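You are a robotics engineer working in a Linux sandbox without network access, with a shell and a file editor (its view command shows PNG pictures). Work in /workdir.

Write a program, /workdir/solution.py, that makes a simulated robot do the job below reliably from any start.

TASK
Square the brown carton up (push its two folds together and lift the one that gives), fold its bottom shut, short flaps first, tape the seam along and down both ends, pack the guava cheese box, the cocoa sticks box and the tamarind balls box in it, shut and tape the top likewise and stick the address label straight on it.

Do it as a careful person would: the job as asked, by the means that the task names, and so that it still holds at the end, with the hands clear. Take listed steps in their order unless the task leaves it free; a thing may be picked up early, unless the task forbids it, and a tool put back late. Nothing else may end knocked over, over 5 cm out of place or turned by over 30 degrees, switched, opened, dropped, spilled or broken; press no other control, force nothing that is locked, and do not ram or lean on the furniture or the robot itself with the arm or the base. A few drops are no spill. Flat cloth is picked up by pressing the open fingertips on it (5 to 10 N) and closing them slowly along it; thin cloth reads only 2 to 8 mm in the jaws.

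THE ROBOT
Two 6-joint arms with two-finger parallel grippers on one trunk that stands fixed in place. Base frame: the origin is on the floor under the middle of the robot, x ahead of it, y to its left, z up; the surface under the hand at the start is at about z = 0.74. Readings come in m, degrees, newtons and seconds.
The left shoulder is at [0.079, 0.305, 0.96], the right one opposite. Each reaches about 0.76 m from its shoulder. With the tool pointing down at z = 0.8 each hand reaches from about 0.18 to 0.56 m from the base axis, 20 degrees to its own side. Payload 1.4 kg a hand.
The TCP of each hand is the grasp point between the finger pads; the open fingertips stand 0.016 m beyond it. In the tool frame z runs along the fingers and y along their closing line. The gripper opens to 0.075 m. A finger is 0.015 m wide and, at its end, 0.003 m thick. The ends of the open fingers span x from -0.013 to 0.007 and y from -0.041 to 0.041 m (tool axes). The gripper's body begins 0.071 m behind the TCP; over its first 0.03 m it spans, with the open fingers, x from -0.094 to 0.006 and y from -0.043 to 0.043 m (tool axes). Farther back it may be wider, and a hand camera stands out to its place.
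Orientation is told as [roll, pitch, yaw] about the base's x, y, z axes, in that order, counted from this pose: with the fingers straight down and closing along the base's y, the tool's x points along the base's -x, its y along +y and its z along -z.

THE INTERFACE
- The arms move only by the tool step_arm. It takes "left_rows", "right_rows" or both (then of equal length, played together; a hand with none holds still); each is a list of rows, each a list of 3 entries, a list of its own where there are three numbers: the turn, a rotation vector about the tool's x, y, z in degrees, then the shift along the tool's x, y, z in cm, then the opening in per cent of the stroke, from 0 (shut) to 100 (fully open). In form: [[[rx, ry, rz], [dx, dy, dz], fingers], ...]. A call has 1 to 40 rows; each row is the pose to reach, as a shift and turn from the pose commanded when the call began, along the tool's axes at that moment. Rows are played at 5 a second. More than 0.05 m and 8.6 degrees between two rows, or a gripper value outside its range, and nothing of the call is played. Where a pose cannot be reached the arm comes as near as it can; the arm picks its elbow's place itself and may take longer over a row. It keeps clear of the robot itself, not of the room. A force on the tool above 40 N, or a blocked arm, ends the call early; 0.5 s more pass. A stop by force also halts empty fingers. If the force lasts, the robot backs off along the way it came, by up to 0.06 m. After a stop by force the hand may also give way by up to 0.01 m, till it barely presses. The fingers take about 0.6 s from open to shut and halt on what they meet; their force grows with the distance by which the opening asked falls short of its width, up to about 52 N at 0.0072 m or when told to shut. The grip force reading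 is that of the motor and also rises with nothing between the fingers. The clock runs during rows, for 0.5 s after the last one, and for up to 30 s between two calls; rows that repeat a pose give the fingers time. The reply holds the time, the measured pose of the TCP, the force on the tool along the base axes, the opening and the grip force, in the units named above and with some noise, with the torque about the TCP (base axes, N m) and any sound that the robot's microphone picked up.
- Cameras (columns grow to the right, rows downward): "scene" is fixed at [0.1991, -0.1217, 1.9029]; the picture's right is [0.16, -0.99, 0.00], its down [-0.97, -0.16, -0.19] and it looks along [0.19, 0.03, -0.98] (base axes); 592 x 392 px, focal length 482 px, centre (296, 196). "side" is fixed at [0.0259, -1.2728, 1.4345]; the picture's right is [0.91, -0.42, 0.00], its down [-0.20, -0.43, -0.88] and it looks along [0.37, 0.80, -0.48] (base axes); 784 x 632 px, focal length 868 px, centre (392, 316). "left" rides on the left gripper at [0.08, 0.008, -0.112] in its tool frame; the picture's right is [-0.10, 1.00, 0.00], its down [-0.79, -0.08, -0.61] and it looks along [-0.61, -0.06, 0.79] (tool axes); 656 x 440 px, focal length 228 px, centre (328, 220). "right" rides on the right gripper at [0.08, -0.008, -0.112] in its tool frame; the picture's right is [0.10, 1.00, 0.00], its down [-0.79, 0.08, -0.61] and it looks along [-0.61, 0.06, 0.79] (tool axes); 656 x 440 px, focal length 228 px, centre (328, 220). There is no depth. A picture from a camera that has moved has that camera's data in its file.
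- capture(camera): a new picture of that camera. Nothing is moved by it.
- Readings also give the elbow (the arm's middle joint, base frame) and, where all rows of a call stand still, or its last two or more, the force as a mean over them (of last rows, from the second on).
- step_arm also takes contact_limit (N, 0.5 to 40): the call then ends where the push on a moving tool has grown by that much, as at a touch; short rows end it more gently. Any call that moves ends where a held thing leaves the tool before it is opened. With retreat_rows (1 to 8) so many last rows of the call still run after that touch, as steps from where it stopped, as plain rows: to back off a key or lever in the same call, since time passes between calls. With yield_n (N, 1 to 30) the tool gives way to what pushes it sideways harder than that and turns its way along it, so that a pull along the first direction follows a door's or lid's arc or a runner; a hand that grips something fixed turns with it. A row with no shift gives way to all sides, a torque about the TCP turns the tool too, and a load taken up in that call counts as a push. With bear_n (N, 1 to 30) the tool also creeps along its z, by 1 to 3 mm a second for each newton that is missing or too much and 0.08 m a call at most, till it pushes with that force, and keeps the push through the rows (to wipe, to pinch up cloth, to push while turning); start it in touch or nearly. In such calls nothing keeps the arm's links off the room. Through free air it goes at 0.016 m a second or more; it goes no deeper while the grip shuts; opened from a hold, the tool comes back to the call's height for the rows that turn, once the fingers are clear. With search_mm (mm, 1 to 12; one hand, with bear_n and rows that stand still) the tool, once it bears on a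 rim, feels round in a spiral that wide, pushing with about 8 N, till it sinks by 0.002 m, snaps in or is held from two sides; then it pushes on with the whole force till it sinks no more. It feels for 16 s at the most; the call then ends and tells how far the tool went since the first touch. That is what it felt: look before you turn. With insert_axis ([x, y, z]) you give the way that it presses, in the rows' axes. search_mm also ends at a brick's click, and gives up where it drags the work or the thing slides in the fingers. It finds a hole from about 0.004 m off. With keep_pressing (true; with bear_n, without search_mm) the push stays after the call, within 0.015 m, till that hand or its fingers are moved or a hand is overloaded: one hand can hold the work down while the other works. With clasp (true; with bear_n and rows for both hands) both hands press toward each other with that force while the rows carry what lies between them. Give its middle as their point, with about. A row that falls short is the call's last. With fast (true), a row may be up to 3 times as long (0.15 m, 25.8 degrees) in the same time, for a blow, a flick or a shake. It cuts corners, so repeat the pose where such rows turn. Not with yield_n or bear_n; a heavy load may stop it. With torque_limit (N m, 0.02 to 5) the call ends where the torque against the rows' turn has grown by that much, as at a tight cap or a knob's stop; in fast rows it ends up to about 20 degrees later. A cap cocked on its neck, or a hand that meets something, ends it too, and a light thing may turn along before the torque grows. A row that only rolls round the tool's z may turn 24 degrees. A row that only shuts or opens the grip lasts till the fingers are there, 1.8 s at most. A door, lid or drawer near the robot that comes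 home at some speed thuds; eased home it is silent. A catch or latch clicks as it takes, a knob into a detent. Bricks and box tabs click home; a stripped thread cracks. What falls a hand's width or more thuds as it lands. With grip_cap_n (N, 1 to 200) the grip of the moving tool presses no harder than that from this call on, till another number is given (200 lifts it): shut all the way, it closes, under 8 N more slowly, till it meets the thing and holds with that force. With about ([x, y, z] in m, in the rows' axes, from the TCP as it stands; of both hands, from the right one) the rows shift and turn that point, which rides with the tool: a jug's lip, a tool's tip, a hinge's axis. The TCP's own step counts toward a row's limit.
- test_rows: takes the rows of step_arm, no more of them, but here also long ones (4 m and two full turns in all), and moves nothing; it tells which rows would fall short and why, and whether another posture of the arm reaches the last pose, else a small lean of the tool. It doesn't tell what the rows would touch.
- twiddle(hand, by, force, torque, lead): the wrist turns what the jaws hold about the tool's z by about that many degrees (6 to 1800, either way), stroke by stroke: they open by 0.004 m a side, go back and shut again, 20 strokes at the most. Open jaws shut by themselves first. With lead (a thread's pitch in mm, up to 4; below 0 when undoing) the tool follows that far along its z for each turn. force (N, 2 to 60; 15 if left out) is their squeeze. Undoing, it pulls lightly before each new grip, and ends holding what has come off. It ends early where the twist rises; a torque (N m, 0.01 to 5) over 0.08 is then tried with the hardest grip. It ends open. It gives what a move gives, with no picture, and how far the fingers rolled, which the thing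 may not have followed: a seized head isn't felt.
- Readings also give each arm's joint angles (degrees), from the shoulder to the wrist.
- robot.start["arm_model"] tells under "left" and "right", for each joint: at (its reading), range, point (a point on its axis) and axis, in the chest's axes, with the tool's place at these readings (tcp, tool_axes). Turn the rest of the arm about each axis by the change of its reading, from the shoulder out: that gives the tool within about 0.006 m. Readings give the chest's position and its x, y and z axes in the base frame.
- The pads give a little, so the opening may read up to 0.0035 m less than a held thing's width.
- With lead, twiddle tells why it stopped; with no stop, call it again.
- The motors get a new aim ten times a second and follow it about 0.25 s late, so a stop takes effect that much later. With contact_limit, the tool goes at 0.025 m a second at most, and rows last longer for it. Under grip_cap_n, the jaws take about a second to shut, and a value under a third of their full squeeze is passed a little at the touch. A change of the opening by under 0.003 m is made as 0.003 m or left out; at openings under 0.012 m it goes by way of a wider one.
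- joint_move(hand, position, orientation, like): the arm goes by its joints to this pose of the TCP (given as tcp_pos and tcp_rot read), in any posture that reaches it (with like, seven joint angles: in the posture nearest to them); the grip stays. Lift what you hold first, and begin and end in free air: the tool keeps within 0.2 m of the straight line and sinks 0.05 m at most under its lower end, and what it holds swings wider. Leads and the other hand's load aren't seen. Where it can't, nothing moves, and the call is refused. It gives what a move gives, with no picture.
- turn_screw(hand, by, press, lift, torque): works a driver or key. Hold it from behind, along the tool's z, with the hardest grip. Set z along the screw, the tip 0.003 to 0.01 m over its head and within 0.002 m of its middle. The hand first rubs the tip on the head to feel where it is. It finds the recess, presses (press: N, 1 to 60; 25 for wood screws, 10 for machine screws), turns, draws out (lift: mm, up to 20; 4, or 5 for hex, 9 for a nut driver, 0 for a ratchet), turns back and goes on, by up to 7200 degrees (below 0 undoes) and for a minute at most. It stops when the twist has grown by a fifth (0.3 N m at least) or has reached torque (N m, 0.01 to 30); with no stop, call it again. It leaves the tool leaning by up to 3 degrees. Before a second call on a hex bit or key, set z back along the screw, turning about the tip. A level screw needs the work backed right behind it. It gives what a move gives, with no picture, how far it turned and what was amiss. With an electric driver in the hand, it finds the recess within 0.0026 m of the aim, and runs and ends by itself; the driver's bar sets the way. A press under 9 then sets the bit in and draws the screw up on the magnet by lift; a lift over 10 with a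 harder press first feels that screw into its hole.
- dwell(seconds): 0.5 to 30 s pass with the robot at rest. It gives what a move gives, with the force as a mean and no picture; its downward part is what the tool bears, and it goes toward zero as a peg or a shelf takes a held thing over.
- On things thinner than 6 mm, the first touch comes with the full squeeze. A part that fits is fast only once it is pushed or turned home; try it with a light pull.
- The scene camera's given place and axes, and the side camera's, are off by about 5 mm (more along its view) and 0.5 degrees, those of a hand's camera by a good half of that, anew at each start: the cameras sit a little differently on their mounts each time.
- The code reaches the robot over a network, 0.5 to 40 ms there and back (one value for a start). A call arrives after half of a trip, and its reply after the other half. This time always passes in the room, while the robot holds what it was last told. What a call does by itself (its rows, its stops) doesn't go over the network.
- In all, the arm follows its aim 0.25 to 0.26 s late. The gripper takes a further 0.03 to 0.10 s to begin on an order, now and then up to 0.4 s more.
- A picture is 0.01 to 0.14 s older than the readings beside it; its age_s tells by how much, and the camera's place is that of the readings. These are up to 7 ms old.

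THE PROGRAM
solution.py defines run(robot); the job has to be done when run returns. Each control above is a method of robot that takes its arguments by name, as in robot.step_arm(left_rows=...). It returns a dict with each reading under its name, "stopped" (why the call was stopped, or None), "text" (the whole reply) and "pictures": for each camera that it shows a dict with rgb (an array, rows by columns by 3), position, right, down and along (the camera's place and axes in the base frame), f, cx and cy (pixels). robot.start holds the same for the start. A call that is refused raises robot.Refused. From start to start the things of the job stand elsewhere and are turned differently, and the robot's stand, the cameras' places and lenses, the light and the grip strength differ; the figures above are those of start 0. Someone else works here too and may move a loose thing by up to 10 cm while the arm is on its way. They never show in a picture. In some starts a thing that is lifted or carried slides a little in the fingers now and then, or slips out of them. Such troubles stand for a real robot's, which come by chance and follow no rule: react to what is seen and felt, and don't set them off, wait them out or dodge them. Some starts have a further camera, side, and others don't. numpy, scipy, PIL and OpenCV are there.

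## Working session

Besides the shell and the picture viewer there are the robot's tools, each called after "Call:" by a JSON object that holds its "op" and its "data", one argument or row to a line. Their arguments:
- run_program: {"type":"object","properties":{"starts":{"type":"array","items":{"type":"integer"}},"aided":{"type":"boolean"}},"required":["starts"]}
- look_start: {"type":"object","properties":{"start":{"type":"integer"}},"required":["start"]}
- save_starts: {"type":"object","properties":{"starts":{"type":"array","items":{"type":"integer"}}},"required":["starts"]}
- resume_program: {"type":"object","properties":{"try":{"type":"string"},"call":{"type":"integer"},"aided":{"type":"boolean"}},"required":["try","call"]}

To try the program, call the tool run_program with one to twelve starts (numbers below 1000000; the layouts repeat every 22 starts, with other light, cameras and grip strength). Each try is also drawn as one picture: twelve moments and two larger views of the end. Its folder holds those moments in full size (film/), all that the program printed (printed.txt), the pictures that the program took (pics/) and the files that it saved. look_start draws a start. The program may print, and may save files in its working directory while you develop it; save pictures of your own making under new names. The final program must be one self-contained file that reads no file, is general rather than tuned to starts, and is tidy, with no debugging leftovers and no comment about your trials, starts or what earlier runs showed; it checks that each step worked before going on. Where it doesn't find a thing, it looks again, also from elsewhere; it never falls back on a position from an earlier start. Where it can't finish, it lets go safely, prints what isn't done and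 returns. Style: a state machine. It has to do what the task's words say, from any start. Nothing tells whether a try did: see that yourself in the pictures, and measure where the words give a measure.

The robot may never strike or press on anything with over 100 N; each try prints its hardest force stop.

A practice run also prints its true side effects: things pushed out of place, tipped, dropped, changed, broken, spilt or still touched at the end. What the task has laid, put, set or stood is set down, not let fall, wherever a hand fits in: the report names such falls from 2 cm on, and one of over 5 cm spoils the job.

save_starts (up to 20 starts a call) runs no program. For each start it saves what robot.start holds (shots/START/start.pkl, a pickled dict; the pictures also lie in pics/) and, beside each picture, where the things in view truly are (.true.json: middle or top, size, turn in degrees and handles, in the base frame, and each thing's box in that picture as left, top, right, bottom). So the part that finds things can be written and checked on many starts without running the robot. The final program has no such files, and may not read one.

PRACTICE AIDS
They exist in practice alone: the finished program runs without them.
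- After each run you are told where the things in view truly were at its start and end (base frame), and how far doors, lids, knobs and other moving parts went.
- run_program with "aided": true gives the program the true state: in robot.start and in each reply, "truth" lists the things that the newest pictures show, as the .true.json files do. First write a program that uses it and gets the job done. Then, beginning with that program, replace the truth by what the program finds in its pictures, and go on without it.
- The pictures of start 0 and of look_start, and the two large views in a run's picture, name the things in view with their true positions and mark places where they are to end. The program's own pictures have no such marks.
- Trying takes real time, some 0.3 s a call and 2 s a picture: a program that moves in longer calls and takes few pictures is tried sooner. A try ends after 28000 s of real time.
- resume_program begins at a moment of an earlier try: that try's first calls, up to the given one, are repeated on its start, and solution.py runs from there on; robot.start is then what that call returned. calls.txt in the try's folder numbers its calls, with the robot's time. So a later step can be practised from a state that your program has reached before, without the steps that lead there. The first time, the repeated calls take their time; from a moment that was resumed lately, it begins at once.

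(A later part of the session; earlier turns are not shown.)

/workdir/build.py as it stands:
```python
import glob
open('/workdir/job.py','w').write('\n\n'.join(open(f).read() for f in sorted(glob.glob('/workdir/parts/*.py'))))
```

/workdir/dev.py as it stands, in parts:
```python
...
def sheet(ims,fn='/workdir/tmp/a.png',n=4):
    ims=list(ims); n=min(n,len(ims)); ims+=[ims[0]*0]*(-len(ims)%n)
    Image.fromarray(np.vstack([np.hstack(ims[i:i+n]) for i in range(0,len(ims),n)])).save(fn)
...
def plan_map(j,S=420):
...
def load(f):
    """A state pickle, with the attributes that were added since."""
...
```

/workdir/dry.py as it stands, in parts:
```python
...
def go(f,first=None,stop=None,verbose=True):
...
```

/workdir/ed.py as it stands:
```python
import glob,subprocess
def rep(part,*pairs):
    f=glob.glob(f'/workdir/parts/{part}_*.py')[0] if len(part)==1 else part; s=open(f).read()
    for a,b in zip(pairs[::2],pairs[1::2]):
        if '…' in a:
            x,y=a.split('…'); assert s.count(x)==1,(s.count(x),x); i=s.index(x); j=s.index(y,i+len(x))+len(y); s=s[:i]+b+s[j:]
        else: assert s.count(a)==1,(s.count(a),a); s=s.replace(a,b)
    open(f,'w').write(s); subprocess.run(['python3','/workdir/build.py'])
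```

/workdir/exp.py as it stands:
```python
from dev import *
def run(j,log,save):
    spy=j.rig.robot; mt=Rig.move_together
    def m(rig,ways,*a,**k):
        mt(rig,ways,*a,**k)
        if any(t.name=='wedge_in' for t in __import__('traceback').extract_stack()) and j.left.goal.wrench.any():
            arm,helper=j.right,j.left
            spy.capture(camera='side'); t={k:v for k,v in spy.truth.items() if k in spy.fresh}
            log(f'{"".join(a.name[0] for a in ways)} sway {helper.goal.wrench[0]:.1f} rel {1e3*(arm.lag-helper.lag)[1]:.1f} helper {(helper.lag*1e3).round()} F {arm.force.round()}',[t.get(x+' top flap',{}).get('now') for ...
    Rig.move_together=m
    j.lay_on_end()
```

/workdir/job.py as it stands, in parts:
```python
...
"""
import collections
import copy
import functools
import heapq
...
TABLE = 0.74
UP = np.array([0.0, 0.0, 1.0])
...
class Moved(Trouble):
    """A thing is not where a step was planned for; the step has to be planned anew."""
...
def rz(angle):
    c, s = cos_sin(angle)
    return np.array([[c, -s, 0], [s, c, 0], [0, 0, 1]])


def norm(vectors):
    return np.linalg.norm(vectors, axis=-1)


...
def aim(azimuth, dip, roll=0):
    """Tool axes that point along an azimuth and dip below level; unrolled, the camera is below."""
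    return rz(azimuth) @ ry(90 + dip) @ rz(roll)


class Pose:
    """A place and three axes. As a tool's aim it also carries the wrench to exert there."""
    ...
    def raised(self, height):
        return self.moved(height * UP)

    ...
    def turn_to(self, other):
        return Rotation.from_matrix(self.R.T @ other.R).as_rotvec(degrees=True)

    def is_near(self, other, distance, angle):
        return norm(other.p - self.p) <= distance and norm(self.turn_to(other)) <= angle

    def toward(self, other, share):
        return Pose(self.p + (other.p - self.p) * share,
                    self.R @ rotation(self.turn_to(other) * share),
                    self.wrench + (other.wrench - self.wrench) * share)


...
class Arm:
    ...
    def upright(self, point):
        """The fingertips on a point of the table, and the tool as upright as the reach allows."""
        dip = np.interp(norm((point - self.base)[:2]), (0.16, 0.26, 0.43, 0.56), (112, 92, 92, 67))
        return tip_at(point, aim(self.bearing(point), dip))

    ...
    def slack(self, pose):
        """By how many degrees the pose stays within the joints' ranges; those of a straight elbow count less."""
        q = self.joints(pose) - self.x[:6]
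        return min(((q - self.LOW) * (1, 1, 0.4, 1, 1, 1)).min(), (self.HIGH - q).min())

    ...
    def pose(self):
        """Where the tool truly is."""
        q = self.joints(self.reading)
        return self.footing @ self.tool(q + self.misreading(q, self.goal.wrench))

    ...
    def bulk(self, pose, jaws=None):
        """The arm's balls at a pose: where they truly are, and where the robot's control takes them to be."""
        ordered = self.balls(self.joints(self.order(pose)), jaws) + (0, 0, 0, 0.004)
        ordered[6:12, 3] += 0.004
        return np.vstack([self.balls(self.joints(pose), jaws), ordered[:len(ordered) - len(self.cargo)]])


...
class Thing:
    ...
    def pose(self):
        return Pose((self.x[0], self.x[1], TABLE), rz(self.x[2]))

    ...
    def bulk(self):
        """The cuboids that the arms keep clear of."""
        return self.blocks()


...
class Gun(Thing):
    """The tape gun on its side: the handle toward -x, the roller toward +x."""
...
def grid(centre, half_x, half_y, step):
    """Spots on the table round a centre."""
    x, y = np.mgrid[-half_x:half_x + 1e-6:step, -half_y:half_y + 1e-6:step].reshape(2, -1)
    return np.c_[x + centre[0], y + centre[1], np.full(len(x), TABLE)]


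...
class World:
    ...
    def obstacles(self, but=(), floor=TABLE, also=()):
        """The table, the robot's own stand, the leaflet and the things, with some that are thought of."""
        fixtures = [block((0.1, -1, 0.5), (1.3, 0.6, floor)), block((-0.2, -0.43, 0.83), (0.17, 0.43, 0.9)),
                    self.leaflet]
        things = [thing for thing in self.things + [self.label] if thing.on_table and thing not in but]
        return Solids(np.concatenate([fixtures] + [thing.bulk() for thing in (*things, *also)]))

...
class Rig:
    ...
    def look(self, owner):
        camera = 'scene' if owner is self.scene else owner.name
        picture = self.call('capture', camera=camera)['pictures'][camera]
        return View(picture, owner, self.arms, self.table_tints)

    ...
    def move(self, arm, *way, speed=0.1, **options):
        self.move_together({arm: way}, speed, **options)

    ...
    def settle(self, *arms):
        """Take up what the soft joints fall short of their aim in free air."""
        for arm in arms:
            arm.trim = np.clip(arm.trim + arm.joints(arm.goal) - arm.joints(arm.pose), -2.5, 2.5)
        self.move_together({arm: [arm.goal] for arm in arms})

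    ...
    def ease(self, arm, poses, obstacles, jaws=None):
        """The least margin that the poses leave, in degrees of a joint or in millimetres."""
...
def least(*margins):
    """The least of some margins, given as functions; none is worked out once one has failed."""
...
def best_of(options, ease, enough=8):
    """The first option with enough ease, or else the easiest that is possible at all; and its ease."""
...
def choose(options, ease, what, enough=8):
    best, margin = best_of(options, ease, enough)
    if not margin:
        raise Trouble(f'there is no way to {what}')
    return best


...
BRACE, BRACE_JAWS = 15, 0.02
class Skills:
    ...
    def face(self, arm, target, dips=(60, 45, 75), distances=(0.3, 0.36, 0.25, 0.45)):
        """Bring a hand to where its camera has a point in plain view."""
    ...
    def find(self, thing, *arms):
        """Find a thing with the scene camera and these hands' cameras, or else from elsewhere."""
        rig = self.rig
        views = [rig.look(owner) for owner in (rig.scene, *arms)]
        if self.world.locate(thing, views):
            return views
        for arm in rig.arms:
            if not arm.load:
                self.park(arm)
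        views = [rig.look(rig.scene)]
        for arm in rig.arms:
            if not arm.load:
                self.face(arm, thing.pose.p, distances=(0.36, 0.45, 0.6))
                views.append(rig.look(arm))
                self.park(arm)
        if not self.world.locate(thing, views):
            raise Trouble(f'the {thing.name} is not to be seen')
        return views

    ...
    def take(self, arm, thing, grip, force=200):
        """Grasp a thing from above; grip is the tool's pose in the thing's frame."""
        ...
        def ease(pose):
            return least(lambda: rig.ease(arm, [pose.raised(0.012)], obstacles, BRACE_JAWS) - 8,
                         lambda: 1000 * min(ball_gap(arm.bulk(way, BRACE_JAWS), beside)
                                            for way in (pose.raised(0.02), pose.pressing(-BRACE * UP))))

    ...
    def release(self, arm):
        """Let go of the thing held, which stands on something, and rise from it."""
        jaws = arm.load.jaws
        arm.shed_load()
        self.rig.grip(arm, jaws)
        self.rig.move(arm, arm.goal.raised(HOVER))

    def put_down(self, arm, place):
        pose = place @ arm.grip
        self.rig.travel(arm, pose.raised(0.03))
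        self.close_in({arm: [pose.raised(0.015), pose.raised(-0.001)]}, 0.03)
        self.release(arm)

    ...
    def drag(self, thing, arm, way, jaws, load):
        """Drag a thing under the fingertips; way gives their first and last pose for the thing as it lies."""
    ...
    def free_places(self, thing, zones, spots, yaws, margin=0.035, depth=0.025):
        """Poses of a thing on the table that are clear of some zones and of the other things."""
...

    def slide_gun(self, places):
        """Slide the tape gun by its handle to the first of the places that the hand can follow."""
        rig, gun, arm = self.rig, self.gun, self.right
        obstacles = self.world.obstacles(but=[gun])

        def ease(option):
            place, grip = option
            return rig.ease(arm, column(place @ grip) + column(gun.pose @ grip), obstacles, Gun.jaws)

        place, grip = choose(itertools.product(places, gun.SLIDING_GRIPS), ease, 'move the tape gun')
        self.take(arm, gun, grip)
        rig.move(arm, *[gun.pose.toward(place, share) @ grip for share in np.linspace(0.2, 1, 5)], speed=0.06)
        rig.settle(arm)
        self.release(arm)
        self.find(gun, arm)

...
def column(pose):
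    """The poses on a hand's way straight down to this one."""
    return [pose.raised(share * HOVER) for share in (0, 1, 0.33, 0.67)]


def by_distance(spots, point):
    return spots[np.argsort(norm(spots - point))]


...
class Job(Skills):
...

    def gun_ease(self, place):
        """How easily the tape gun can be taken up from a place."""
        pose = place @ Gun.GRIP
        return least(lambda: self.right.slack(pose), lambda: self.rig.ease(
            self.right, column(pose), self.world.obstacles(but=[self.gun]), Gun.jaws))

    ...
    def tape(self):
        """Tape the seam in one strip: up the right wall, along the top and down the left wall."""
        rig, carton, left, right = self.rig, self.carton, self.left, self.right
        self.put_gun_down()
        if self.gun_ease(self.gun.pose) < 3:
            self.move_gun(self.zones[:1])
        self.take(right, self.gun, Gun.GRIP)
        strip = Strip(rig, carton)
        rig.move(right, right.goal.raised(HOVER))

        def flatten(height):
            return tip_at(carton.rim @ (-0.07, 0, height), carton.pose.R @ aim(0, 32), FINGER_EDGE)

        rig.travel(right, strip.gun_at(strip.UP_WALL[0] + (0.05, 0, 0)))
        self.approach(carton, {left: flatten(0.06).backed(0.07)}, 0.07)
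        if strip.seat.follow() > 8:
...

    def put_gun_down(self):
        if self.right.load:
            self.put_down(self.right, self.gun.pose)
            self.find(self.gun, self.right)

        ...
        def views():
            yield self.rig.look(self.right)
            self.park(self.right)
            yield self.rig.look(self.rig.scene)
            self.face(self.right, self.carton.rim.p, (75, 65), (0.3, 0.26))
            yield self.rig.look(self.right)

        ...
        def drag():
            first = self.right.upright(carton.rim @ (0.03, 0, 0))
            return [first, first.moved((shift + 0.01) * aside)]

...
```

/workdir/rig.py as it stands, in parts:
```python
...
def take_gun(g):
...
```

View /workdir/tmp/a.png

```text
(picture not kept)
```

```bash
cd /workdir; python3 - <<'E'
from ed import rep
rep('d','(sample[:, 0] < 0.01) & (sample[:, :2].sum(1) < -0.18))','(sample[:, 0] < 0.15) & (sample @ (1, 0.6, 0) < -0.14))')
E
cat harness.py dry.py R D; grep -n "\[7[3-9][0-9]\]\|TROUBLE" runs/144_start73/log.txt | tail -40 | cut -c1-200
```

```text
"""Dev wrapper: runs job.STATES with logging, overlays, pickles and resume."""
import os,sys,glob,pickle,traceback,time,json
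from dev import *
CFG=json.load(open('/workdir/cfg.json'))
def log(*a):
    with open('log.txt','a') as f: print(*a,file=f)
class Spy:
    def __init__(s,robot): s.r=robot; s.start=robot.start; s.Refused=robot.Refused; s.n=0; s.t=robot.start['time']; s.truth={}; s.fresh=set()
    def __getattr__(s,name):
        def f(**kw):
            try: r=getattr(s.r,name)(**kw)
            except s.Refused as e: log('   REFUSED',name,e); raise
            s.n+=1; s.t=r.get('time',s.t)
            if name!='capture': s.fresh=set()
            else:
                for t in r.get('truth') or []: k=t['name'].replace('brown carton ',''); s.truth[k]=t; s.fresh.add(k)
            h=[l for l in r['text'].splitlines() if l.startswith('heard')]
            if r.get('stopped') or h not in ([],['heard: rip']) or 'out of reach' in r['text']: log(f'   [{s.n}]',r.get('stopped') or '',*h,*[l[:200] for l in r['text'].splitlines() if 'out of reach' in l])
            return r
        return f
def carton_truth(spy):
    t={k:v for k,v in spy.truth.items() if k in spy.fresh}; g=lambda n:t.get(n,{}).get('now',np.nan); c=t.get('brown carton',{})
    P=[(np.array(t[a]['pivot'])+t[b]['pivot'])/2 for a,b in(('front top flap','back bottom flap'),('back top flap','front bottom flap'),('left top flap','right bottom flap'),('right top flap','left bottom flap')) if a in t and b in t]
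    f=lambda l:' '.join(f'{v:.0f}' for v in l)
    return f"mid {np.mean(P,0) if P else None} yaw {c.get('yaw')} wall {g('left wall'):.1f} botLFRB {f([g(x+' bottom flap') for x in('left','front','right','back')])} top {f([g(x+' top flap') for x in('left','front','right','back')])}"
def instrument(spy):
    os.makedirs('im',exist_ok=True); os.makedirs('st',exist_ok=True)
    locate=World.locate
    def loc(w,thing,views,*a,**k):
        before=thing.x.copy()
        if len(views)<=3 or thing is w.boxes[-1]: pickle.dump((w,thing,views,spy.truth),open(f'im/{spy.n:04d}.pkl','wb'))
        ok=locate(w,thing,views,*a,**k)
        if len(views)>3 and ok: return ok
        tr=''
        if thing is w.carton: tr=carton_truth(spy)
        elif thing in true_xy(spy.truth,w): tr=true_xy(spy.truth,w)[thing]
        ag=outline_match(w.evidence(thing,views))
        if len(views)>1 or not ok: log(f'  [{spy.n}] {thing.name[:5]} {"" if ok else "LOST"} {ag:.2f}',thing.x[:2],f'{thing.x[2]:.1f}','|',tr)
        if 1<len(views)<=3: sheet([overlay(v,[thing],at=thing.blocks().mean((0,1)),half=0.22 if thing in(w.carton,w.gun) else 0.12,px=300) for v in views],f'im/{spy.n:04d}.png')
        return ok
    World.locate=loc; fs=World.fit_shape
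    def fit_shape(w,views):
        r=fs(w,views); log(f'      shape {outline_match(w.evidence(w.carton,views)):.2f}',w.carton.x[:2],' '.join(f'{v:.0f}' for v in w.carton.x[2:])); return r
    World.fit_shape=fit_shape
    def peek(j,tag='',cams=('side','scene')):
        ims=[]
        for c in cams:
            if c in spy.start['pictures'] or c!='side' or getattr(j,'has_side',0):
                p=spy.capture(camera=c)['pictures'][c]; v=View(p,{'left':j.left,'right':j.right}.get(c) or Mount(),j.rig.arms,{})
                ims.append(overlay(v,[],at=j.carton.middle.p+(0,0,0.03),half=0.24,px=300))
        sheet(ims,f'im/{spy.n:04d}p.png')
        log(f'  [{spy.n}] peek {tag}',carton_truth(spy),*[f'{a.name[0]} err {((a.pose@TIP-a.goal@TIP)*1e3).round()}' for a in j.rig.arms])
    Job.peek=peek; job.log=log; rl=Strip.roll
    def roll(s,st,rips):
        try: rl(s,st,rips)
        finally: log(f'  [{spy.n}] roll',(s.offset*1e3).round(),s.rig.heard.count('rip'),'of',rips,f'seat {(s.seat.x-s.seat.first)[0]*1e3:.0f} {s.seat.x[3]:.1f}')
    Strip.roll=roll; ke=Skills.seems_moved; ft=job.fit
    def keep_eye_on(j,thing,arm):
        def fit(priors,ev,*a):
            ft(priors,ev,*a); (s,v),=ev; d=norm(s.x[:2]-thing.x[:2])*1e3; g=(agreement(ev,thing.pose@inner_points(thing)[None])<-0.2).mean()
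            if d>5 or g>0.2 or abs(s.x[2]-thing.x[2])>4: log(f'  [{spy.n}] eye {thing.name[:5]} {d:.0f} mm {s.x[2]-thing.x[2]:.0f} deg gone {g:.2f}'); sheet([overlay(v,[s])],f'im/{spy.n:04d}e.png')
        job.fit=fit
        try: return ke(j,thing,arm)
        finally: job.fit=ft
    Skills.seems_moved=keep_eye_on
    mt=Rig.move_together
    def stepwise(rig,ways,*a,**k):
        t=next(t for t in traceback.extract_stack()[::-1] if t.filename.endswith(('job.py','exp.py')) and t.name!='move'); n=len(next(iter(ways.values())))
        every=CFG.get('step',{}).get(t.name)
        if not every:
            mt(rig,ways,*a,**k)
            if t.name=='swing':
                b=spy.job.carton.base.inverse(); log('     swing',*[f'{a.name[0]} lag {(b.R@a.lag*1e3).round()}' for a in rig.arms])
                if CFG.get('swing'): spy.job.peek('',('side','scene','left','right'))
            return
        for i in range(0,n,every):
            mt(rig,{arm:w[i:i+every] for arm,w in ways.items()},*a,**k); spy.job.peek(f'{t.name}:{t.lineno}/{min(i+every,n)}',CFG.get('cams',['side']))
    Rig.move_together=stepwise
def run(robot):
    spy=Spy(robot); instrument(spy); k=0
    if robot.start['time']>0:
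        j,k,spy.n,spy.truth=load(CFG['resume']); j.rig.robot=spy
        k=[n for n,*_ in job.STATES].index(CFG.get('state') or k)
    else: j=Job(spy); j.has_side='side' in robot.start['pictures']
    fails=0; rounds=0; spy.job=j
    def save(name):
        j.rig.robot=None; pickle.dump((j,name,spy.n,spy.truth),open(f'st/{spy.n}.pkl','wb')); j.rig.robot=spy
    if CFG.get('exp'):
        import exp
        try: exp.run(j,log,save)
        except Exception: log(traceback.format_exc()[-600:])
        return save('survey the table')
    class Stop(Exception): pass
    def wrap(name,f):
        def step(j):
            nonlocal fails
            save(name)
            if name==CFG.get('stop'): raise Stop
            log(f'[{spy.n}] t={spy.t:.0f} {name}')
            try: f(j)
            except Moved as e: log('   again:',e); raise
            except Trouble as e:
                log('   TROUBLE:',e,[f'{t.name}:{t.lineno}' for t in traceback.extract_tb(e.__traceback__)[1:]]); fails+=1; j.peek('trouble',('side','scene','left','right'))
                if fails>CFG.get('fails',0): raise Stop
                raise
            if f is Job.survey: log('   ',errs(spy.truth,j.world))
        return name,step
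    job.STATES[:]=[wrap(*s) for s in job.STATES]; job.print=log; t0=time.time()
    try: j.run(k)
    except Stop: pass
    except Exception: log(traceback.format_exc())
    log(f'[{spy.n}] t={spy.t:.0f} end, real {time.time()-t0:.0f} cpu {time.process_time():.0f}')
"""Kinematic dry run from a state pickle: python3 dry.py runs/X/st/N.pkl [first state] [stop]"""
import sys,traceback
from dev import *
def fake(j):
    rig=j.rig; worst={}
    def play(s,paths,**o):
        n=len(next(iter(paths.values()))); j.clock+=n/5+0.5; j.calls+=1
        where=next(f'{t.name}:{t.lineno}' for t in traceback.extract_stack()[::-1] if t.filename.endswith('job.py') and not hasattr(Rig,t.name) and t.name not in('close_in',))
        O=s.world.obstacles([j.carton],TABLE-0.005); C=Solids(j.carton.bulk())
        def note(k,v,lim):
            if v<lim: worst[where,k]=min(round(v,1),worst.get((where,k),99))
        for i in range(n):
            B={}
            for a in s.arms:
                if a in paths:
                    P,a.jaws=paths[a][i]; o_=a.order(P)
                    note(a.name+' step',min(50-1e3*norm(o_.p-a.sent.p),8.6-norm(a.sent.turn_to(o_))),0); a.goal=P; a.sent=o_; a.reading=a.order(P.moved(0))
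                    q=a.joints(o_); note(a.name+' slack',min((q-a.LOW).min(),(a.HIGH-q).min()),1); r=1e3*s.room(a,a.joints(P),O)
                    if r<-1.5 and not where.startswith('take'): b=a.balls(a.joints(P)); k=O.gaps(b[3:]).argmin()+3; note(f'{a.name[0]} ball{k} '+min([(Solids(t.bulk()).gap(b[k:k+1]),t.name[:5]) for t in s.world.things[1:]+[s.world.label] if t.on_table]+[(0.001,f'x{b[k,0]:.1f}')])[1],r,0)
                B[a]=a.balls(a.joints(a.goal))
            note('arms',1e3*ball_gap(*B.values()),2)
        if where.startswith('roll'): s.heard.append('rip')
        if where.startswith('cut') and (a.goal@a.grip.inverse()).R[2,0]<-0.77: s.heard.append('snap')
        for a in paths: a.opening=a.jaws or j.fake_opening(a,where)
    Arm.pose=property(lambda a:a.goal.moved(0)); Rig.play=play; Rig.get_in_step=lambda s,a:None; Rig.look=lambda s,o:None; Job.peek=lambda *a,**k:None; job.log=lambda *a:None
    Skills.find=lambda s,t,*a:[]; World.locate_label=World.locate=lambda *a:True; Job.measure_corner=lambda s:[s.face(a,s.carton.base.p+0.07*UP) for a in rig.arms]
    Seat.measure=Skills.seems_moved=Skills.take_stock=Rig.call=lambda *a,**k:None; World.shows_packed=lambda *a:True; World.see_label=staticmethod(lambda e,v:e.moved(0)); Job.measure_long_flaps=lambda s:(s.look_over(),s.carton.upper[1::2])[1]
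    Skills.find=lambda s,t,*a:setattr(t,'handled',False) or []
    j.fake_opening=lambda a,where:0.02 if a.load is j.gun else 0.045 if where.startswith('take') or a.load else 0.002
    j.clock=j.calls=0; j.notes=[]; ch=Skills.plan_haul
    def cho(*a):
        r=ch(*a)
        if r[0] and len(a[3])>24: pl,l,h=r[0]; d=(h.start@h.pinch.pose).R[:,2]; j.notes.append(f"<{h.arm.name[0]} ti{h.tilt} dip{-np.degrees(np.arcsin(d[2])):.0f} e{h.ease:.0f},{r[1]:.0f} t{nearest(pl.yaw-j.bench.yaw,0,360):.0f} b{1e2*norm(pl.p-j.bench.p):.0f} l{l*100:.0f}>")
        return r
    if os.environ.get('HAUL'): Skills.plan_haul=cho
    for n in('slide_gun','carry_box','push_into_reach','drag_box','pack'):
        def wrap(n=n,f=getattr(Job,n)): setattr(Job,n,lambda s,*a:(j.notes.append({'carry_box':'b','drag_carton':'D'*(len(a)>1),'pack':'p'}.get(n,n)),f(s,*a))[1])
        wrap()
    sg=Job.slide_gun
    def sg1(s,*a):
        P=s.gun.pose; sg(s,*a); j.notes.append(f'{1e2*norm(P.p-s.gun.pose.p):.0f}cm,{P.turn_to(s.gun.pose)[2]:.0f}')
    Job.slide_gun=sg1; c0=job.choose
    def c1(o,e,what,*a):
        r=c0(o,e,what,*a)
        if what=='take the label': j.notes.append(str(r).replace(' ',''))
        return r
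    job.choose=c1
    return worst
def go(f,first=None,stop=None,verbose=True):
    j,name,n,T=load(f); worst=fake(j); names=[s[0] for s in STATES]; out=[]
    for name,fn,*args in STATES[names.index(first or name):]:
        if name==stop: break
        if os.environ.get('SKIP') and 3<=names.index(name)<names.index('pack the first box'): s=Carton.made_up(j.bench,None); j.carton.x,j.carton.bed=s.x,None; continue
        t=time.time(); c=j.clock
        try:
            for _ in range(6):
                try: fn(j,*args); break
                except Moved as e: pass
            else: raise Trouble('endless')
        except Exception as e: out.append(f'  TROUBLE {name}: {e} {[(t.name,t.lineno) for t in traceback.extract_tb(e.__traceback__)[1:-1]]}'); break
        if verbose or time.time()-t>45: out.append(f'  {name}: cpu {time.time()-t:.0f} sim {j.clock-c:.0f}')
    print(f[-6:-4],*[f'{p.p[0]:.2f},{p.p[1]:.2f},{p.yaw:.0f}' for p in(j.bench,j.squaring_place) if p],f'{j.clock:.0f}s',*filter(None,j.notes),*out,*[f'  {k} {v}' for k,v in worst.items()],sep='\n' if verbose else ' ')
    return j
if __name__=='__main__':
    fs=[a for a in sys.argv[1:] if a.endswith('.pkl')]
    for f in fs: go(f,*[a for a in sys.argv[1:] if a not in fs],verbose=len(fs)==1)
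#!/bin/bash
# R try call [state] [stop] : set cfg for a resume
python3 -c "
import json,sys; a=sys.argv[1:]+['','']; json.dump({'resume':f'/workdir/runs/{a[0]}/st/{a[1]}.pkl','state':a[2],'stop':a[3],'exp':'$EXP','step':{k.split(':')[0]:int(k.split(':')[1]) for k in '$STEP'.split()},'cams':'${CAMS:-side}'.split()},open('/workdir/cfg.json','w'))" "$@"; ls /workdir/runs/$1/st/$2.pkl
#!/bin/bash
# D [stop] : dry run of all layouts (env LAY)
for n in ${LAY:-$(seq -w 0 21)}; do echo $n; done | OMP_NUM_THREADS=1 OPENBLAS_NUM_THREADS=1 xargs -P2 -I{} python3 -c "import dry; dry.go('syn/{}.pkl','lay out the work','$1' or None,False)" 2>&1 | sort | tr -d "'" | cut -c1-${W:-260}
5:   TROUBLE: the label feeder is not to be seen ['survey:1770']
10:   TROUBLE: the guava cheese box is not to be seen ['survey:1770']
81:   TROUBLE: the left hand has lost what it held ['pack:2343', 'set_aside:2322', 'carry_box:1454', 'put_down:1425', 'close_in:1338', 'stepwise:71', 'move_together:1073', 'play:1053']
101:  [738] brown  0.84 [ 0.422 -0.114] -87.7 | mid [ 0.421 -0.107  0.792] yaw 95.0 wall 89.7 botLFRB 90 90 90 nan top 87 47 86 43
104:[738] t=1186 tape the top
105:  [742] tape   0.82 [ 0.459 -0.614] 28.5 | [ 0.467 -0.606 30.   ]
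106:   [752] stopped in row 14 (right hand): the held thing left the tool; the commanded pose is now the measured one
107:   TROUBLE: the right hand has lost what it held ['tape:2269', 'travel:1120', 'move:1078', 'stepwise:71', 'move_together:1073', 'play:1053']
108:  [756] peek trouble mid [ 0.421 -0.107  0.792] yaw 95.0 wall 89.7 botLFRB 90 90 nan 90 top 87 47 86 43 l err [ 1. -2.  1.] r err [ 1. -0.  2.]
110:[760] t=1216 tape the top
111:   TROUBLE: there is no way to move the tape gun ['tape:2261', 'move_gun:1870', 'slide_gun:1504', 'choose:1232']
112:  [764] peek trouble mid None yaw 95.0 wall nan botLFRB nan nan nan nan top nan nan nan nan l err [ 6. -1. -3.] r err [ 1.  0. -1.]
114:[764] t=1216 tape the top
115:   TROUBLE: there is no way to move the tape gun ['tape:2261', 'move_gun:1870', 'slide_gun:1504', 'choose:1232']
116:  [768] peek trouble mid None yaw 95.0 wall nan botLFRB nan nan nan nan top nan nan nan nan l err [ 6. -1. -3.] r err [ 1.  0. -1.]
117:[768] t=1216 end, real 1771 cpu 302
```

```bash
cd /workdir; grep -n "0.6, 0) < -0.14" job.py; cat > _t.py <<'E'
from dev import *
j=load('runs/144_start73/st/760.pkl')[0]; g=j.gun; print(g.x,g.home,g.handled); g.x[:]=(0.548,-0.578,87)
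O=j.world.obstacles([g]); a=j.right
print('take',j.gun_ease(g.pose))
for az in (0,180):
  for x in (-0.05,-0.08,-0.11,-0.135):
    print(az,x,[round(j.rig.ease(a,column(g.pose@Pose((x,-0.017,0.028),aim(az,dip))),O,Gun.jaws)) for dip in (90,75,65,105)])
print('drag',j.rig.ease(a,column(a.upright(g.pose@Gun.HUB+0.056*UP)),O,0.02))
sheet([plan_map(j)])
E
python3 _t.py; grep -n "def aim" -A8 parts/a_geometry.py
```

```text
646:                 & (sample[:, 0] < 0.15) & (sample @ (1, 0.6, 0) < -0.14))
[ 0.519 -0.488 84.88 ] [ 0.458 -0.616 28.853] True
take -4.207853758760987
0 -0.05 [-6, -9, -14, -6]
0 -0.08 [-7, -12, -16, -6]
0 -0.11 [-10, -14, -18, -7]
0 -0.135 [-12, -16, -20, -9]
180 -0.05 [-6, -6, -6, -6]
180 -0.08 [-6, -6, -6, -6]
180 -0.11 [-6, -6, -6, -6]
180 -0.135 [-6, -6, -6, -6]
drag 3.7086745763293782
73:def aim(azimuth, dip, roll=0):
74-    """Tool axes that point along an azimuth and dip below level; unrolled, the camera is below."""
75-    return rz(azimuth) @ ry(90 + dip) @ rz(roll)
76-
77-
78-class Pose:
79-    """A place and three axes. As a tool's aim it also carries the wrench to exert there."""
80-
81-    def __init__(self, p=(0, 0, 0), R=np.eye(3), wrench=np.zeros(6)):
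```

View /workdir/tmp/a.png

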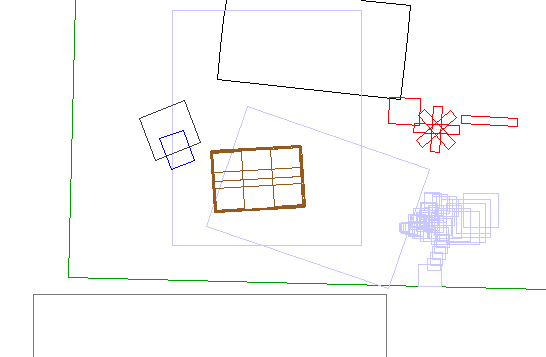

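```bash
cd /workdir; python3 - <<'E'
from ed import rep
rep('g','''    def slide_gun(self, places):
…        self.find(gun, arm)
''','''    def gun_ease(self, place, grip=Gun.GRIP):
        """How easily the tape gun can be grasped at a place."""
        pose = place @ grip
        return least(lambda: self.right.slack(pose), lambda: self.rig.ease(
            self.right, column(pose), self.world.obstacles(but=[self.gun]), Gun.jaws))

    def slide_gun(self, places):
        """Slide the tape gun by its handle to the first of the places that the hand can follow, if there is one."""
        rig, gun, arm = self.rig, self.gun, self.right
        holds = {grip: self.gun_ease(gun.pose, grip) for grip in gun.SLIDING_GRIPS}
        way = best_of(itertools.product(places, holds),
                      lambda way: least(lambda: holds[way[1]], lambda: self.gun_ease(*way)))[0]
        if way:
            place, grip = way
            self.take(arm, gun, grip)
            rig.move(arm, *[gun.pose.toward(place, share) @ grip for share in np.linspace(0.2, 1, 5)], speed=0.06)
            rig.settle(arm)
            self.release(arm)
            self.find(gun, arm)
        return bool(way)

    def drag_gun(self):
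        """Drag the tape gun by the core of its roll to where its handle can be grasped."""
        gun, arm = self.gun, self.right
        spots = by_distance(grid(gun.x, 0.16, 0.16, 0.02), gun.pose.p)[9:]
        place = choose(self.free_places(gun, self.carton.bulk(), spots, gun.x[2:], depth=-0.02),
                       lambda place: max(self.gun_ease(place, grip) for grip in gun.SLIDING_GRIPS + [gun.GRIP]),
                       'move the tape gun', 9)
        self.drag(gun, arm, lambda: [arm.upright(pose @ gun.CORE.mean((0, 1))) for pose in (gun.pose, place)],
                  BRACE_JAWS, 9)
''')
rep('h','''    def gun_ease(self, place):
…        raise Moved('the tape gun has been slid aside')
''','''    def gun_places(self, pose, zones):
        """Free places for the tape gun near a pose; first those from which it can be taken up."""
        places = self.free_places(self.gun, zones, grid(pose.p, 0.14, 0.2, 0.02), pose.yaw + np.arange(0, 66, 5), 0.015, -0.04)
        return sorted(places, key=lambda place: (-(min(self.gun_ease(place), 9) // 3),
                                                 norm(np.r_[place.p - pose.p, pose.turn_to(place) / 600])))

    def move_gun(self, zones):
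        if not self.slide_gun(self.gun_places(self.gun.pose, zones)):
            self.drag_gun()
        raise Moved('the tape gun has been slid aside')
''',
'''        self.put_gun_down()
        if self.gun_ease(self.gun.pose) < 3:
            self.move_gun(self.zones[:1])
        self.take(right, self.gun, Gun.GRIP)
''','''        self.take_gun()
''',
'''    def put_gun_down(self):
…            raise Moved('the tape gun has been slid back')
''','''    def take_gun(self):
        self.put_gun_down()
        if self.gun_ease(self.gun.pose) < 3:
            self.move_gun(self.zones[:1])
        self.take(self.right, self.gun, Gun.GRIP)

    def put_gun_down(self):
        if self.right.load:
            self.put_down(self.right, self.gun.pose)
        if self.gun.handled:
            self.find(self.gun, self.right)

    def put_gun_back(self):
        """Slide the tape gun to where it lay at first; from too far off it is carried there."""
        gun, right = self.gun, self.right
        self.put_gun_down()
        home = Pose((*gun.home[:2], TABLE), rz(gun.home[2]))
        if gun.pose.is_near(home, 0.025, 12):
            return
        places = [home.toward(gun.pose, share) for share in (0, 0.1, 0.2)]
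        if not (gun.pose.is_near(home, 0.26, 75) and self.slide_gun(places)):
            self.take_gun()
            self.rig.move(right, right.goal.raised(0.03))
            self.put_down(right, self.gun_places(home, self.carton.bulk())[0])
        raise Moved('the tape gun has been moved back')
''')
rep('g','''            if not arm.load:
                self.face(arm, thing.pose.p, distances=(0.36, 0.45, 0.6))
                views.append(rig.look(arm))
''','''            if not arm.load:
                with contextlib.suppress(Trouble):
                    self.face(arm, thing.pose.p, distances=(0.36, 0.45, 0.6))
                views.append(rig.look(arm))
''')
rep('a','import collections\n','import collections\nimport contextlib\n')
rep('./dry.py','''sg(s,*a); j.notes''','''r=sg(s,*a); j.notes''',''',{P.turn_to(s.gun.pose)[2]:.0f}')''',''',{P.turn_to(s.gun.pose)[2]:.0f}'); return r''',"'drag_box','pack'","'drag_box','drag_gun','pack'")
E
sed -n 1,40p job.py; awk 'length>125' job.py
cat > _t2.py <<'E'
import dry
from dev import *
k=int(sys.argv[1]); j,name,n,T=load('runs/144_start73/st/760.pkl'); r=np.random.default_rng(k)
while True:
    x=(0.548,-0.578,87) if k==0 else r.uniform((0.33,-0.72,-40),(0.62,-0.35,170))
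    if k==0 or list(j.free_places(j.gun,j.carton.bulk(),[np.r_[x[:2],TABLE]],[x[2]],0.0,0.0)): break
j.gun.x[:]=x; pickle.dump((j,name,n,T),open(f'tmp/g{k:02d}.pkl','wb')); print(np.round(x,2),end=' ')
j=dry.go(f'tmp/g{k:02d}.pkl',None,'lay the label on',False)
E
time (seq 0 15 | OMP_NUM_THREADS=1 OPENBLAS_NUM_THREADS=1 timeout 500 xargs -P2 -I{} sh -c 'python3 _t2.py {} 2>&1 | tail -3 | cut -c1-330')
```

```text
"""Make up a brown carton, pack three boxes in it, tape it shut and label it.

The job is a state machine (class Job). Things are found by fitting their outlines to the
pictures; the same fit calibrates the arms and the cameras. Lengths are in metres, angles in
degrees and forces in newtons.
"""
import collections
import contextlib
import copy
import functools
import heapq
import itertools
import math
import re

import cv2
import numpy as np
from scipy import ndimage
from scipy.spatial.transform import Rotation

TABLE = 0.74
UP = np.array([0.0, 0.0, 1.0])
TIP = np.array([0.0, 0.0, 0.016])
TOOL_DOWN = np.diag([-1.0, 1.0, -1.0])
RANDOM = np.random.default_rng(0)


class Trouble(Exception):
    """A step did not work; it may be tried again."""


class Moved(Trouble):
    """A thing is not where a step was planned for; the step has to be planned anew."""


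# ------------------------------------------------------------------------------ geometry

def cos_sin(angle):
    return math.cos(math.radians(angle)), math.sin(math.radians(angle))

        places = self.free_places(self.gun, zones, grid(pose.p, 0.14, 0.2, 0.02), pose.yaw + np.arange(0, 66, 5), 0.015, -0.04)
[ 0.61 -0.6  48.9 ] 01 0.43,-0.11,-90 0.40,-0.21,-109 157s slide_gun 0cm,0 drag_gun slide_gun 5cm,-20   ('drag:1479', 'right slack') -9.8   ('drag:1479', 'r ball32 tape ') -4.8   ('drag:1480', 'right slack') -10.2   ('drag:1480', 'r ball32 tape ') -4.8   ('drag:1480', 'r ball43 tape ') -4.1   ('roll:1711', 'r ball11 x0.2') -11.8
[ 0.55 -0.58 87.  ] 00 0.43,-0.11,-90 0.40,-0.21,-109 153s slide_gun 0cm,0 drag_gun slide_gun 0cm,0   ('roll:1711', 'r ball11 x0.2') -11.8   ('roll:1719', 'r ball11 x0.2') -11.8   ('tape:2310', 'r ball11 x0.2') -12.8   ('unbrace:1409', 'r ball11 x0.2') -12.8   ('cut:1729', 'r ball11 x0.2') -12.8
[  0.41  -0.61 130.99] 02 0.43,-0.11,-90 0.40,-0.21,-109 151s slide_gun 0cm,0 drag_gun   ('roll:1711', 'r ball11 x0.2') -11.8   ('roll:1719', 'r ball11 x0.2') -11.8   ('tape:2310', 'r ball11 x0.2') -12.8   ('unbrace:1409', 'r ball11 x0.2') -12.8   ('cut:1729', 'r ball11 x0.2') -12.8
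[  0.35  -0.63 128.27] 03 0.43,-0.11,-90 0.40,-0.21,-109 151s slide_gun 0cm,0 drag_gun   ('roll:1711', 'r ball11 x0.2') -11.8   ('roll:1719', 'r ball11 x0.2') -11.8   ('tape:2310', 'r ball11 x0.2') -12.8   ('unbrace:1409', 'r ball11 x0.2') -12.8   ('cut:1729', 'r ball11 x0.2') -12.8
[  0.6   -0.53 165.01] 04 0.43,-0.11,-90 0.40,-0.21,-109 154s slide_gun 0cm,0 drag_gun   ('roll:1711', 'r ball11 x0.2') -11.8   ('roll:1719', 'r ball11 x0.2') -11.8   ('tape:2310', 'r ball11 x0.2') -12.8   ('unbrace:1409', 'r ball11 x0.2') -12.8   ('cut:1729', 'r ball11 x0.2') -12.8
[ 0.41 -0.7  40.51] 05 0.43,-0.11,-90 0.40,-0.21,-109 156s slide_gun 0cm,0 drag_gun slide_gun 6cm,-10   ('roll:1711', 'r ball11 x0.2') -11.8   ('roll:1719', 'r ball11 x0.2') -11.8   ('tape:2310', 'r ball11 x0.2') -12.8   ('unbrace:1409', 'r ball11 x0.2') -12.8   ('cut:1729', 'r ball11 x0.2') -12.8
[ 0.49 -0.59 37.5 ] 06 0.43,-0.11,-90 0.40,-0.21,-109 161s slide_gun 3cm,-0 slide_gun 4cm,-9   ('roll:1711', 'r ball11 x0.2') -11.8   ('roll:1719', 'r ball11 x0.2') -11.8   ('tape:2310', 'r ball11 x0.2') -12.8   ('unbrace:1409', 'r ball11 x0.2') -12.8   ('cut:1729', 'r ball11 x0.2') -12.8
[  0.51  -0.39 122.89] 07 0.43,-0.11,-90 0.40,-0.21,-109 153s slide_gun 0cm,0 drag_gun   ('roll:1711', 'r ball11 x0.2') -11.8   ('roll:1719', 'r ball11 x0.2') -11.8   ('tape:2310', 'r ball11 x0.2') -12.8   ('unbrace:1409', 'r ball11 x0.2') -12.8   ('cut:1729', 'r ball11 x0.2') -12.8
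[ 0.42 -0.35 26.93] 08 0.43,-0.11,-90 0.40,-0.21,-109 162s slide_gun 10cm,10 slide_gun 16cm,-8   ('roll:1711', 'r ball11 x0.2') -11.8   ('roll:1719', 'r ball11 x0.2') -11.8   ('tape:2310', 'r ball11 x0.2') -12.8   ('unbrace:1409', 'r ball11 x0.2') -12.8   ('cut:1729', 'r ball11 x0.2') -12.8
[ 0.58 -0.61 86.66] 09 0.43,-0.11,-90 0.40,-0.21,-109 154s slide_gun 0cm,0 drag_gun slide_gun 0cm,0   ('roll:1711', 'r ball11 x0.2') -11.8   ('roll:1719', 'r ball11 x0.2') -11.8   ('tape:2310', 'r ball11 x0.2') -12.8   ('unbrace:1409', 'r ball11 x0.2') -12.8   ('cut:1729', 'r ball11 x0.2') -12.8
[  0.61  -0.64 133.97] 10 0.43,-0.11,-90 0.40,-0.21,-109 162s slide_gun 0cm,0 drag_gun slide_gun 0cm,0 drag_gun   ('drag:1479', 'right slack') -9.8   ('drag:1479', 'r ball32 tape ') -1.9   ('drag:1480', 'right slack') -10.2   ('drag:1480', 'r ball32 tape ') -1.9   ('roll:1711', 'r ball11 x0.2') -11.8   ('roll:1719', 'r ball11 x0
[ 0.37 -0.54 86.31] 11 0.43,-0.11,-90 0.40,-0.21,-109 140s slide_gun 0cm,0   ('roll:1711', 'r ball11 x0.2') -11.8   ('roll:1719', 'r ball11 x0.2') -11.8   ('tape:2310', 'r ball11 x0.2') -12.8   ('unbrace:1409', 'r ball11 x0.2') -12.8   ('cut:1729', 'r ball11 x0.2') -12.8
[ 0.4  -0.37 -0.24] 12 0.43,-0.11,-90 0.40,-0.21,-109 163s slide_gun 8cm,35 slide_gun 17cm,-6   ('roll:1711', 'r ball11 x0.2') -11.8   ('roll:1719', 'r ball11 x0.2') -11.8   ('tape:2310', 'r ball11 x0.2') -12.8   ('unbrace:1409', 'r ball11 x0.2') -12.8   ('cut:1729', 'r ball11 x0.2') -12.8
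[  0.41  -0.69 158.76] 13 0.43,-0.11,-90 0.40,-0.21,-109 154s slide_gun 0cm,0 drag_gun   ('roll:1711', 'r ball11 x0.2') -11.8   ('roll:1719', 'r ball11 x0.2') -11.8   ('tape:2310', 'r ball11 x0.2') -12.8   ('unbrace:1409', 'r ball11 x0.2') -12.8   ('cut:1729', 'r ball11 x0.2') -12.8
[  0.57  -0.59 107.58] 14 0.43,-0.11,-90 0.40,-0.21,-109 154s slide_gun 0cm,0 drag_gun   ('roll:1711', 'r ball11 x0.2') -11.8   ('roll:1719', 'r ball11 x0.2') -11.8   ('tape:2310', 'r ball11 x0.2') -12.8   ('unbrace:1409', 'r ball11 x0.2') -12.8   ('cut:1729', 'r ball11 x0.2') -12.8
[ 0.34 -0.51 -9.29] 15 0.43,-0.11,-90 0.40,-0.21,-109 162s slide_gun 0cm,30 slide_gun 16cm,8   ('roll:1711', 'r ball11 x0.2') -11.8   ('roll:1719', 'r ball11 x0.2') -11.8   ('tape:2310', 'r ball11 x0.2') -12.8   ('unbrace:1409', 'r ball11 x0.2') -12.8   ('cut:1729', 'r ball11 x0.2') -12.8
real	1m45.150s
user	3m12.450s
sys	0m6.264s
```

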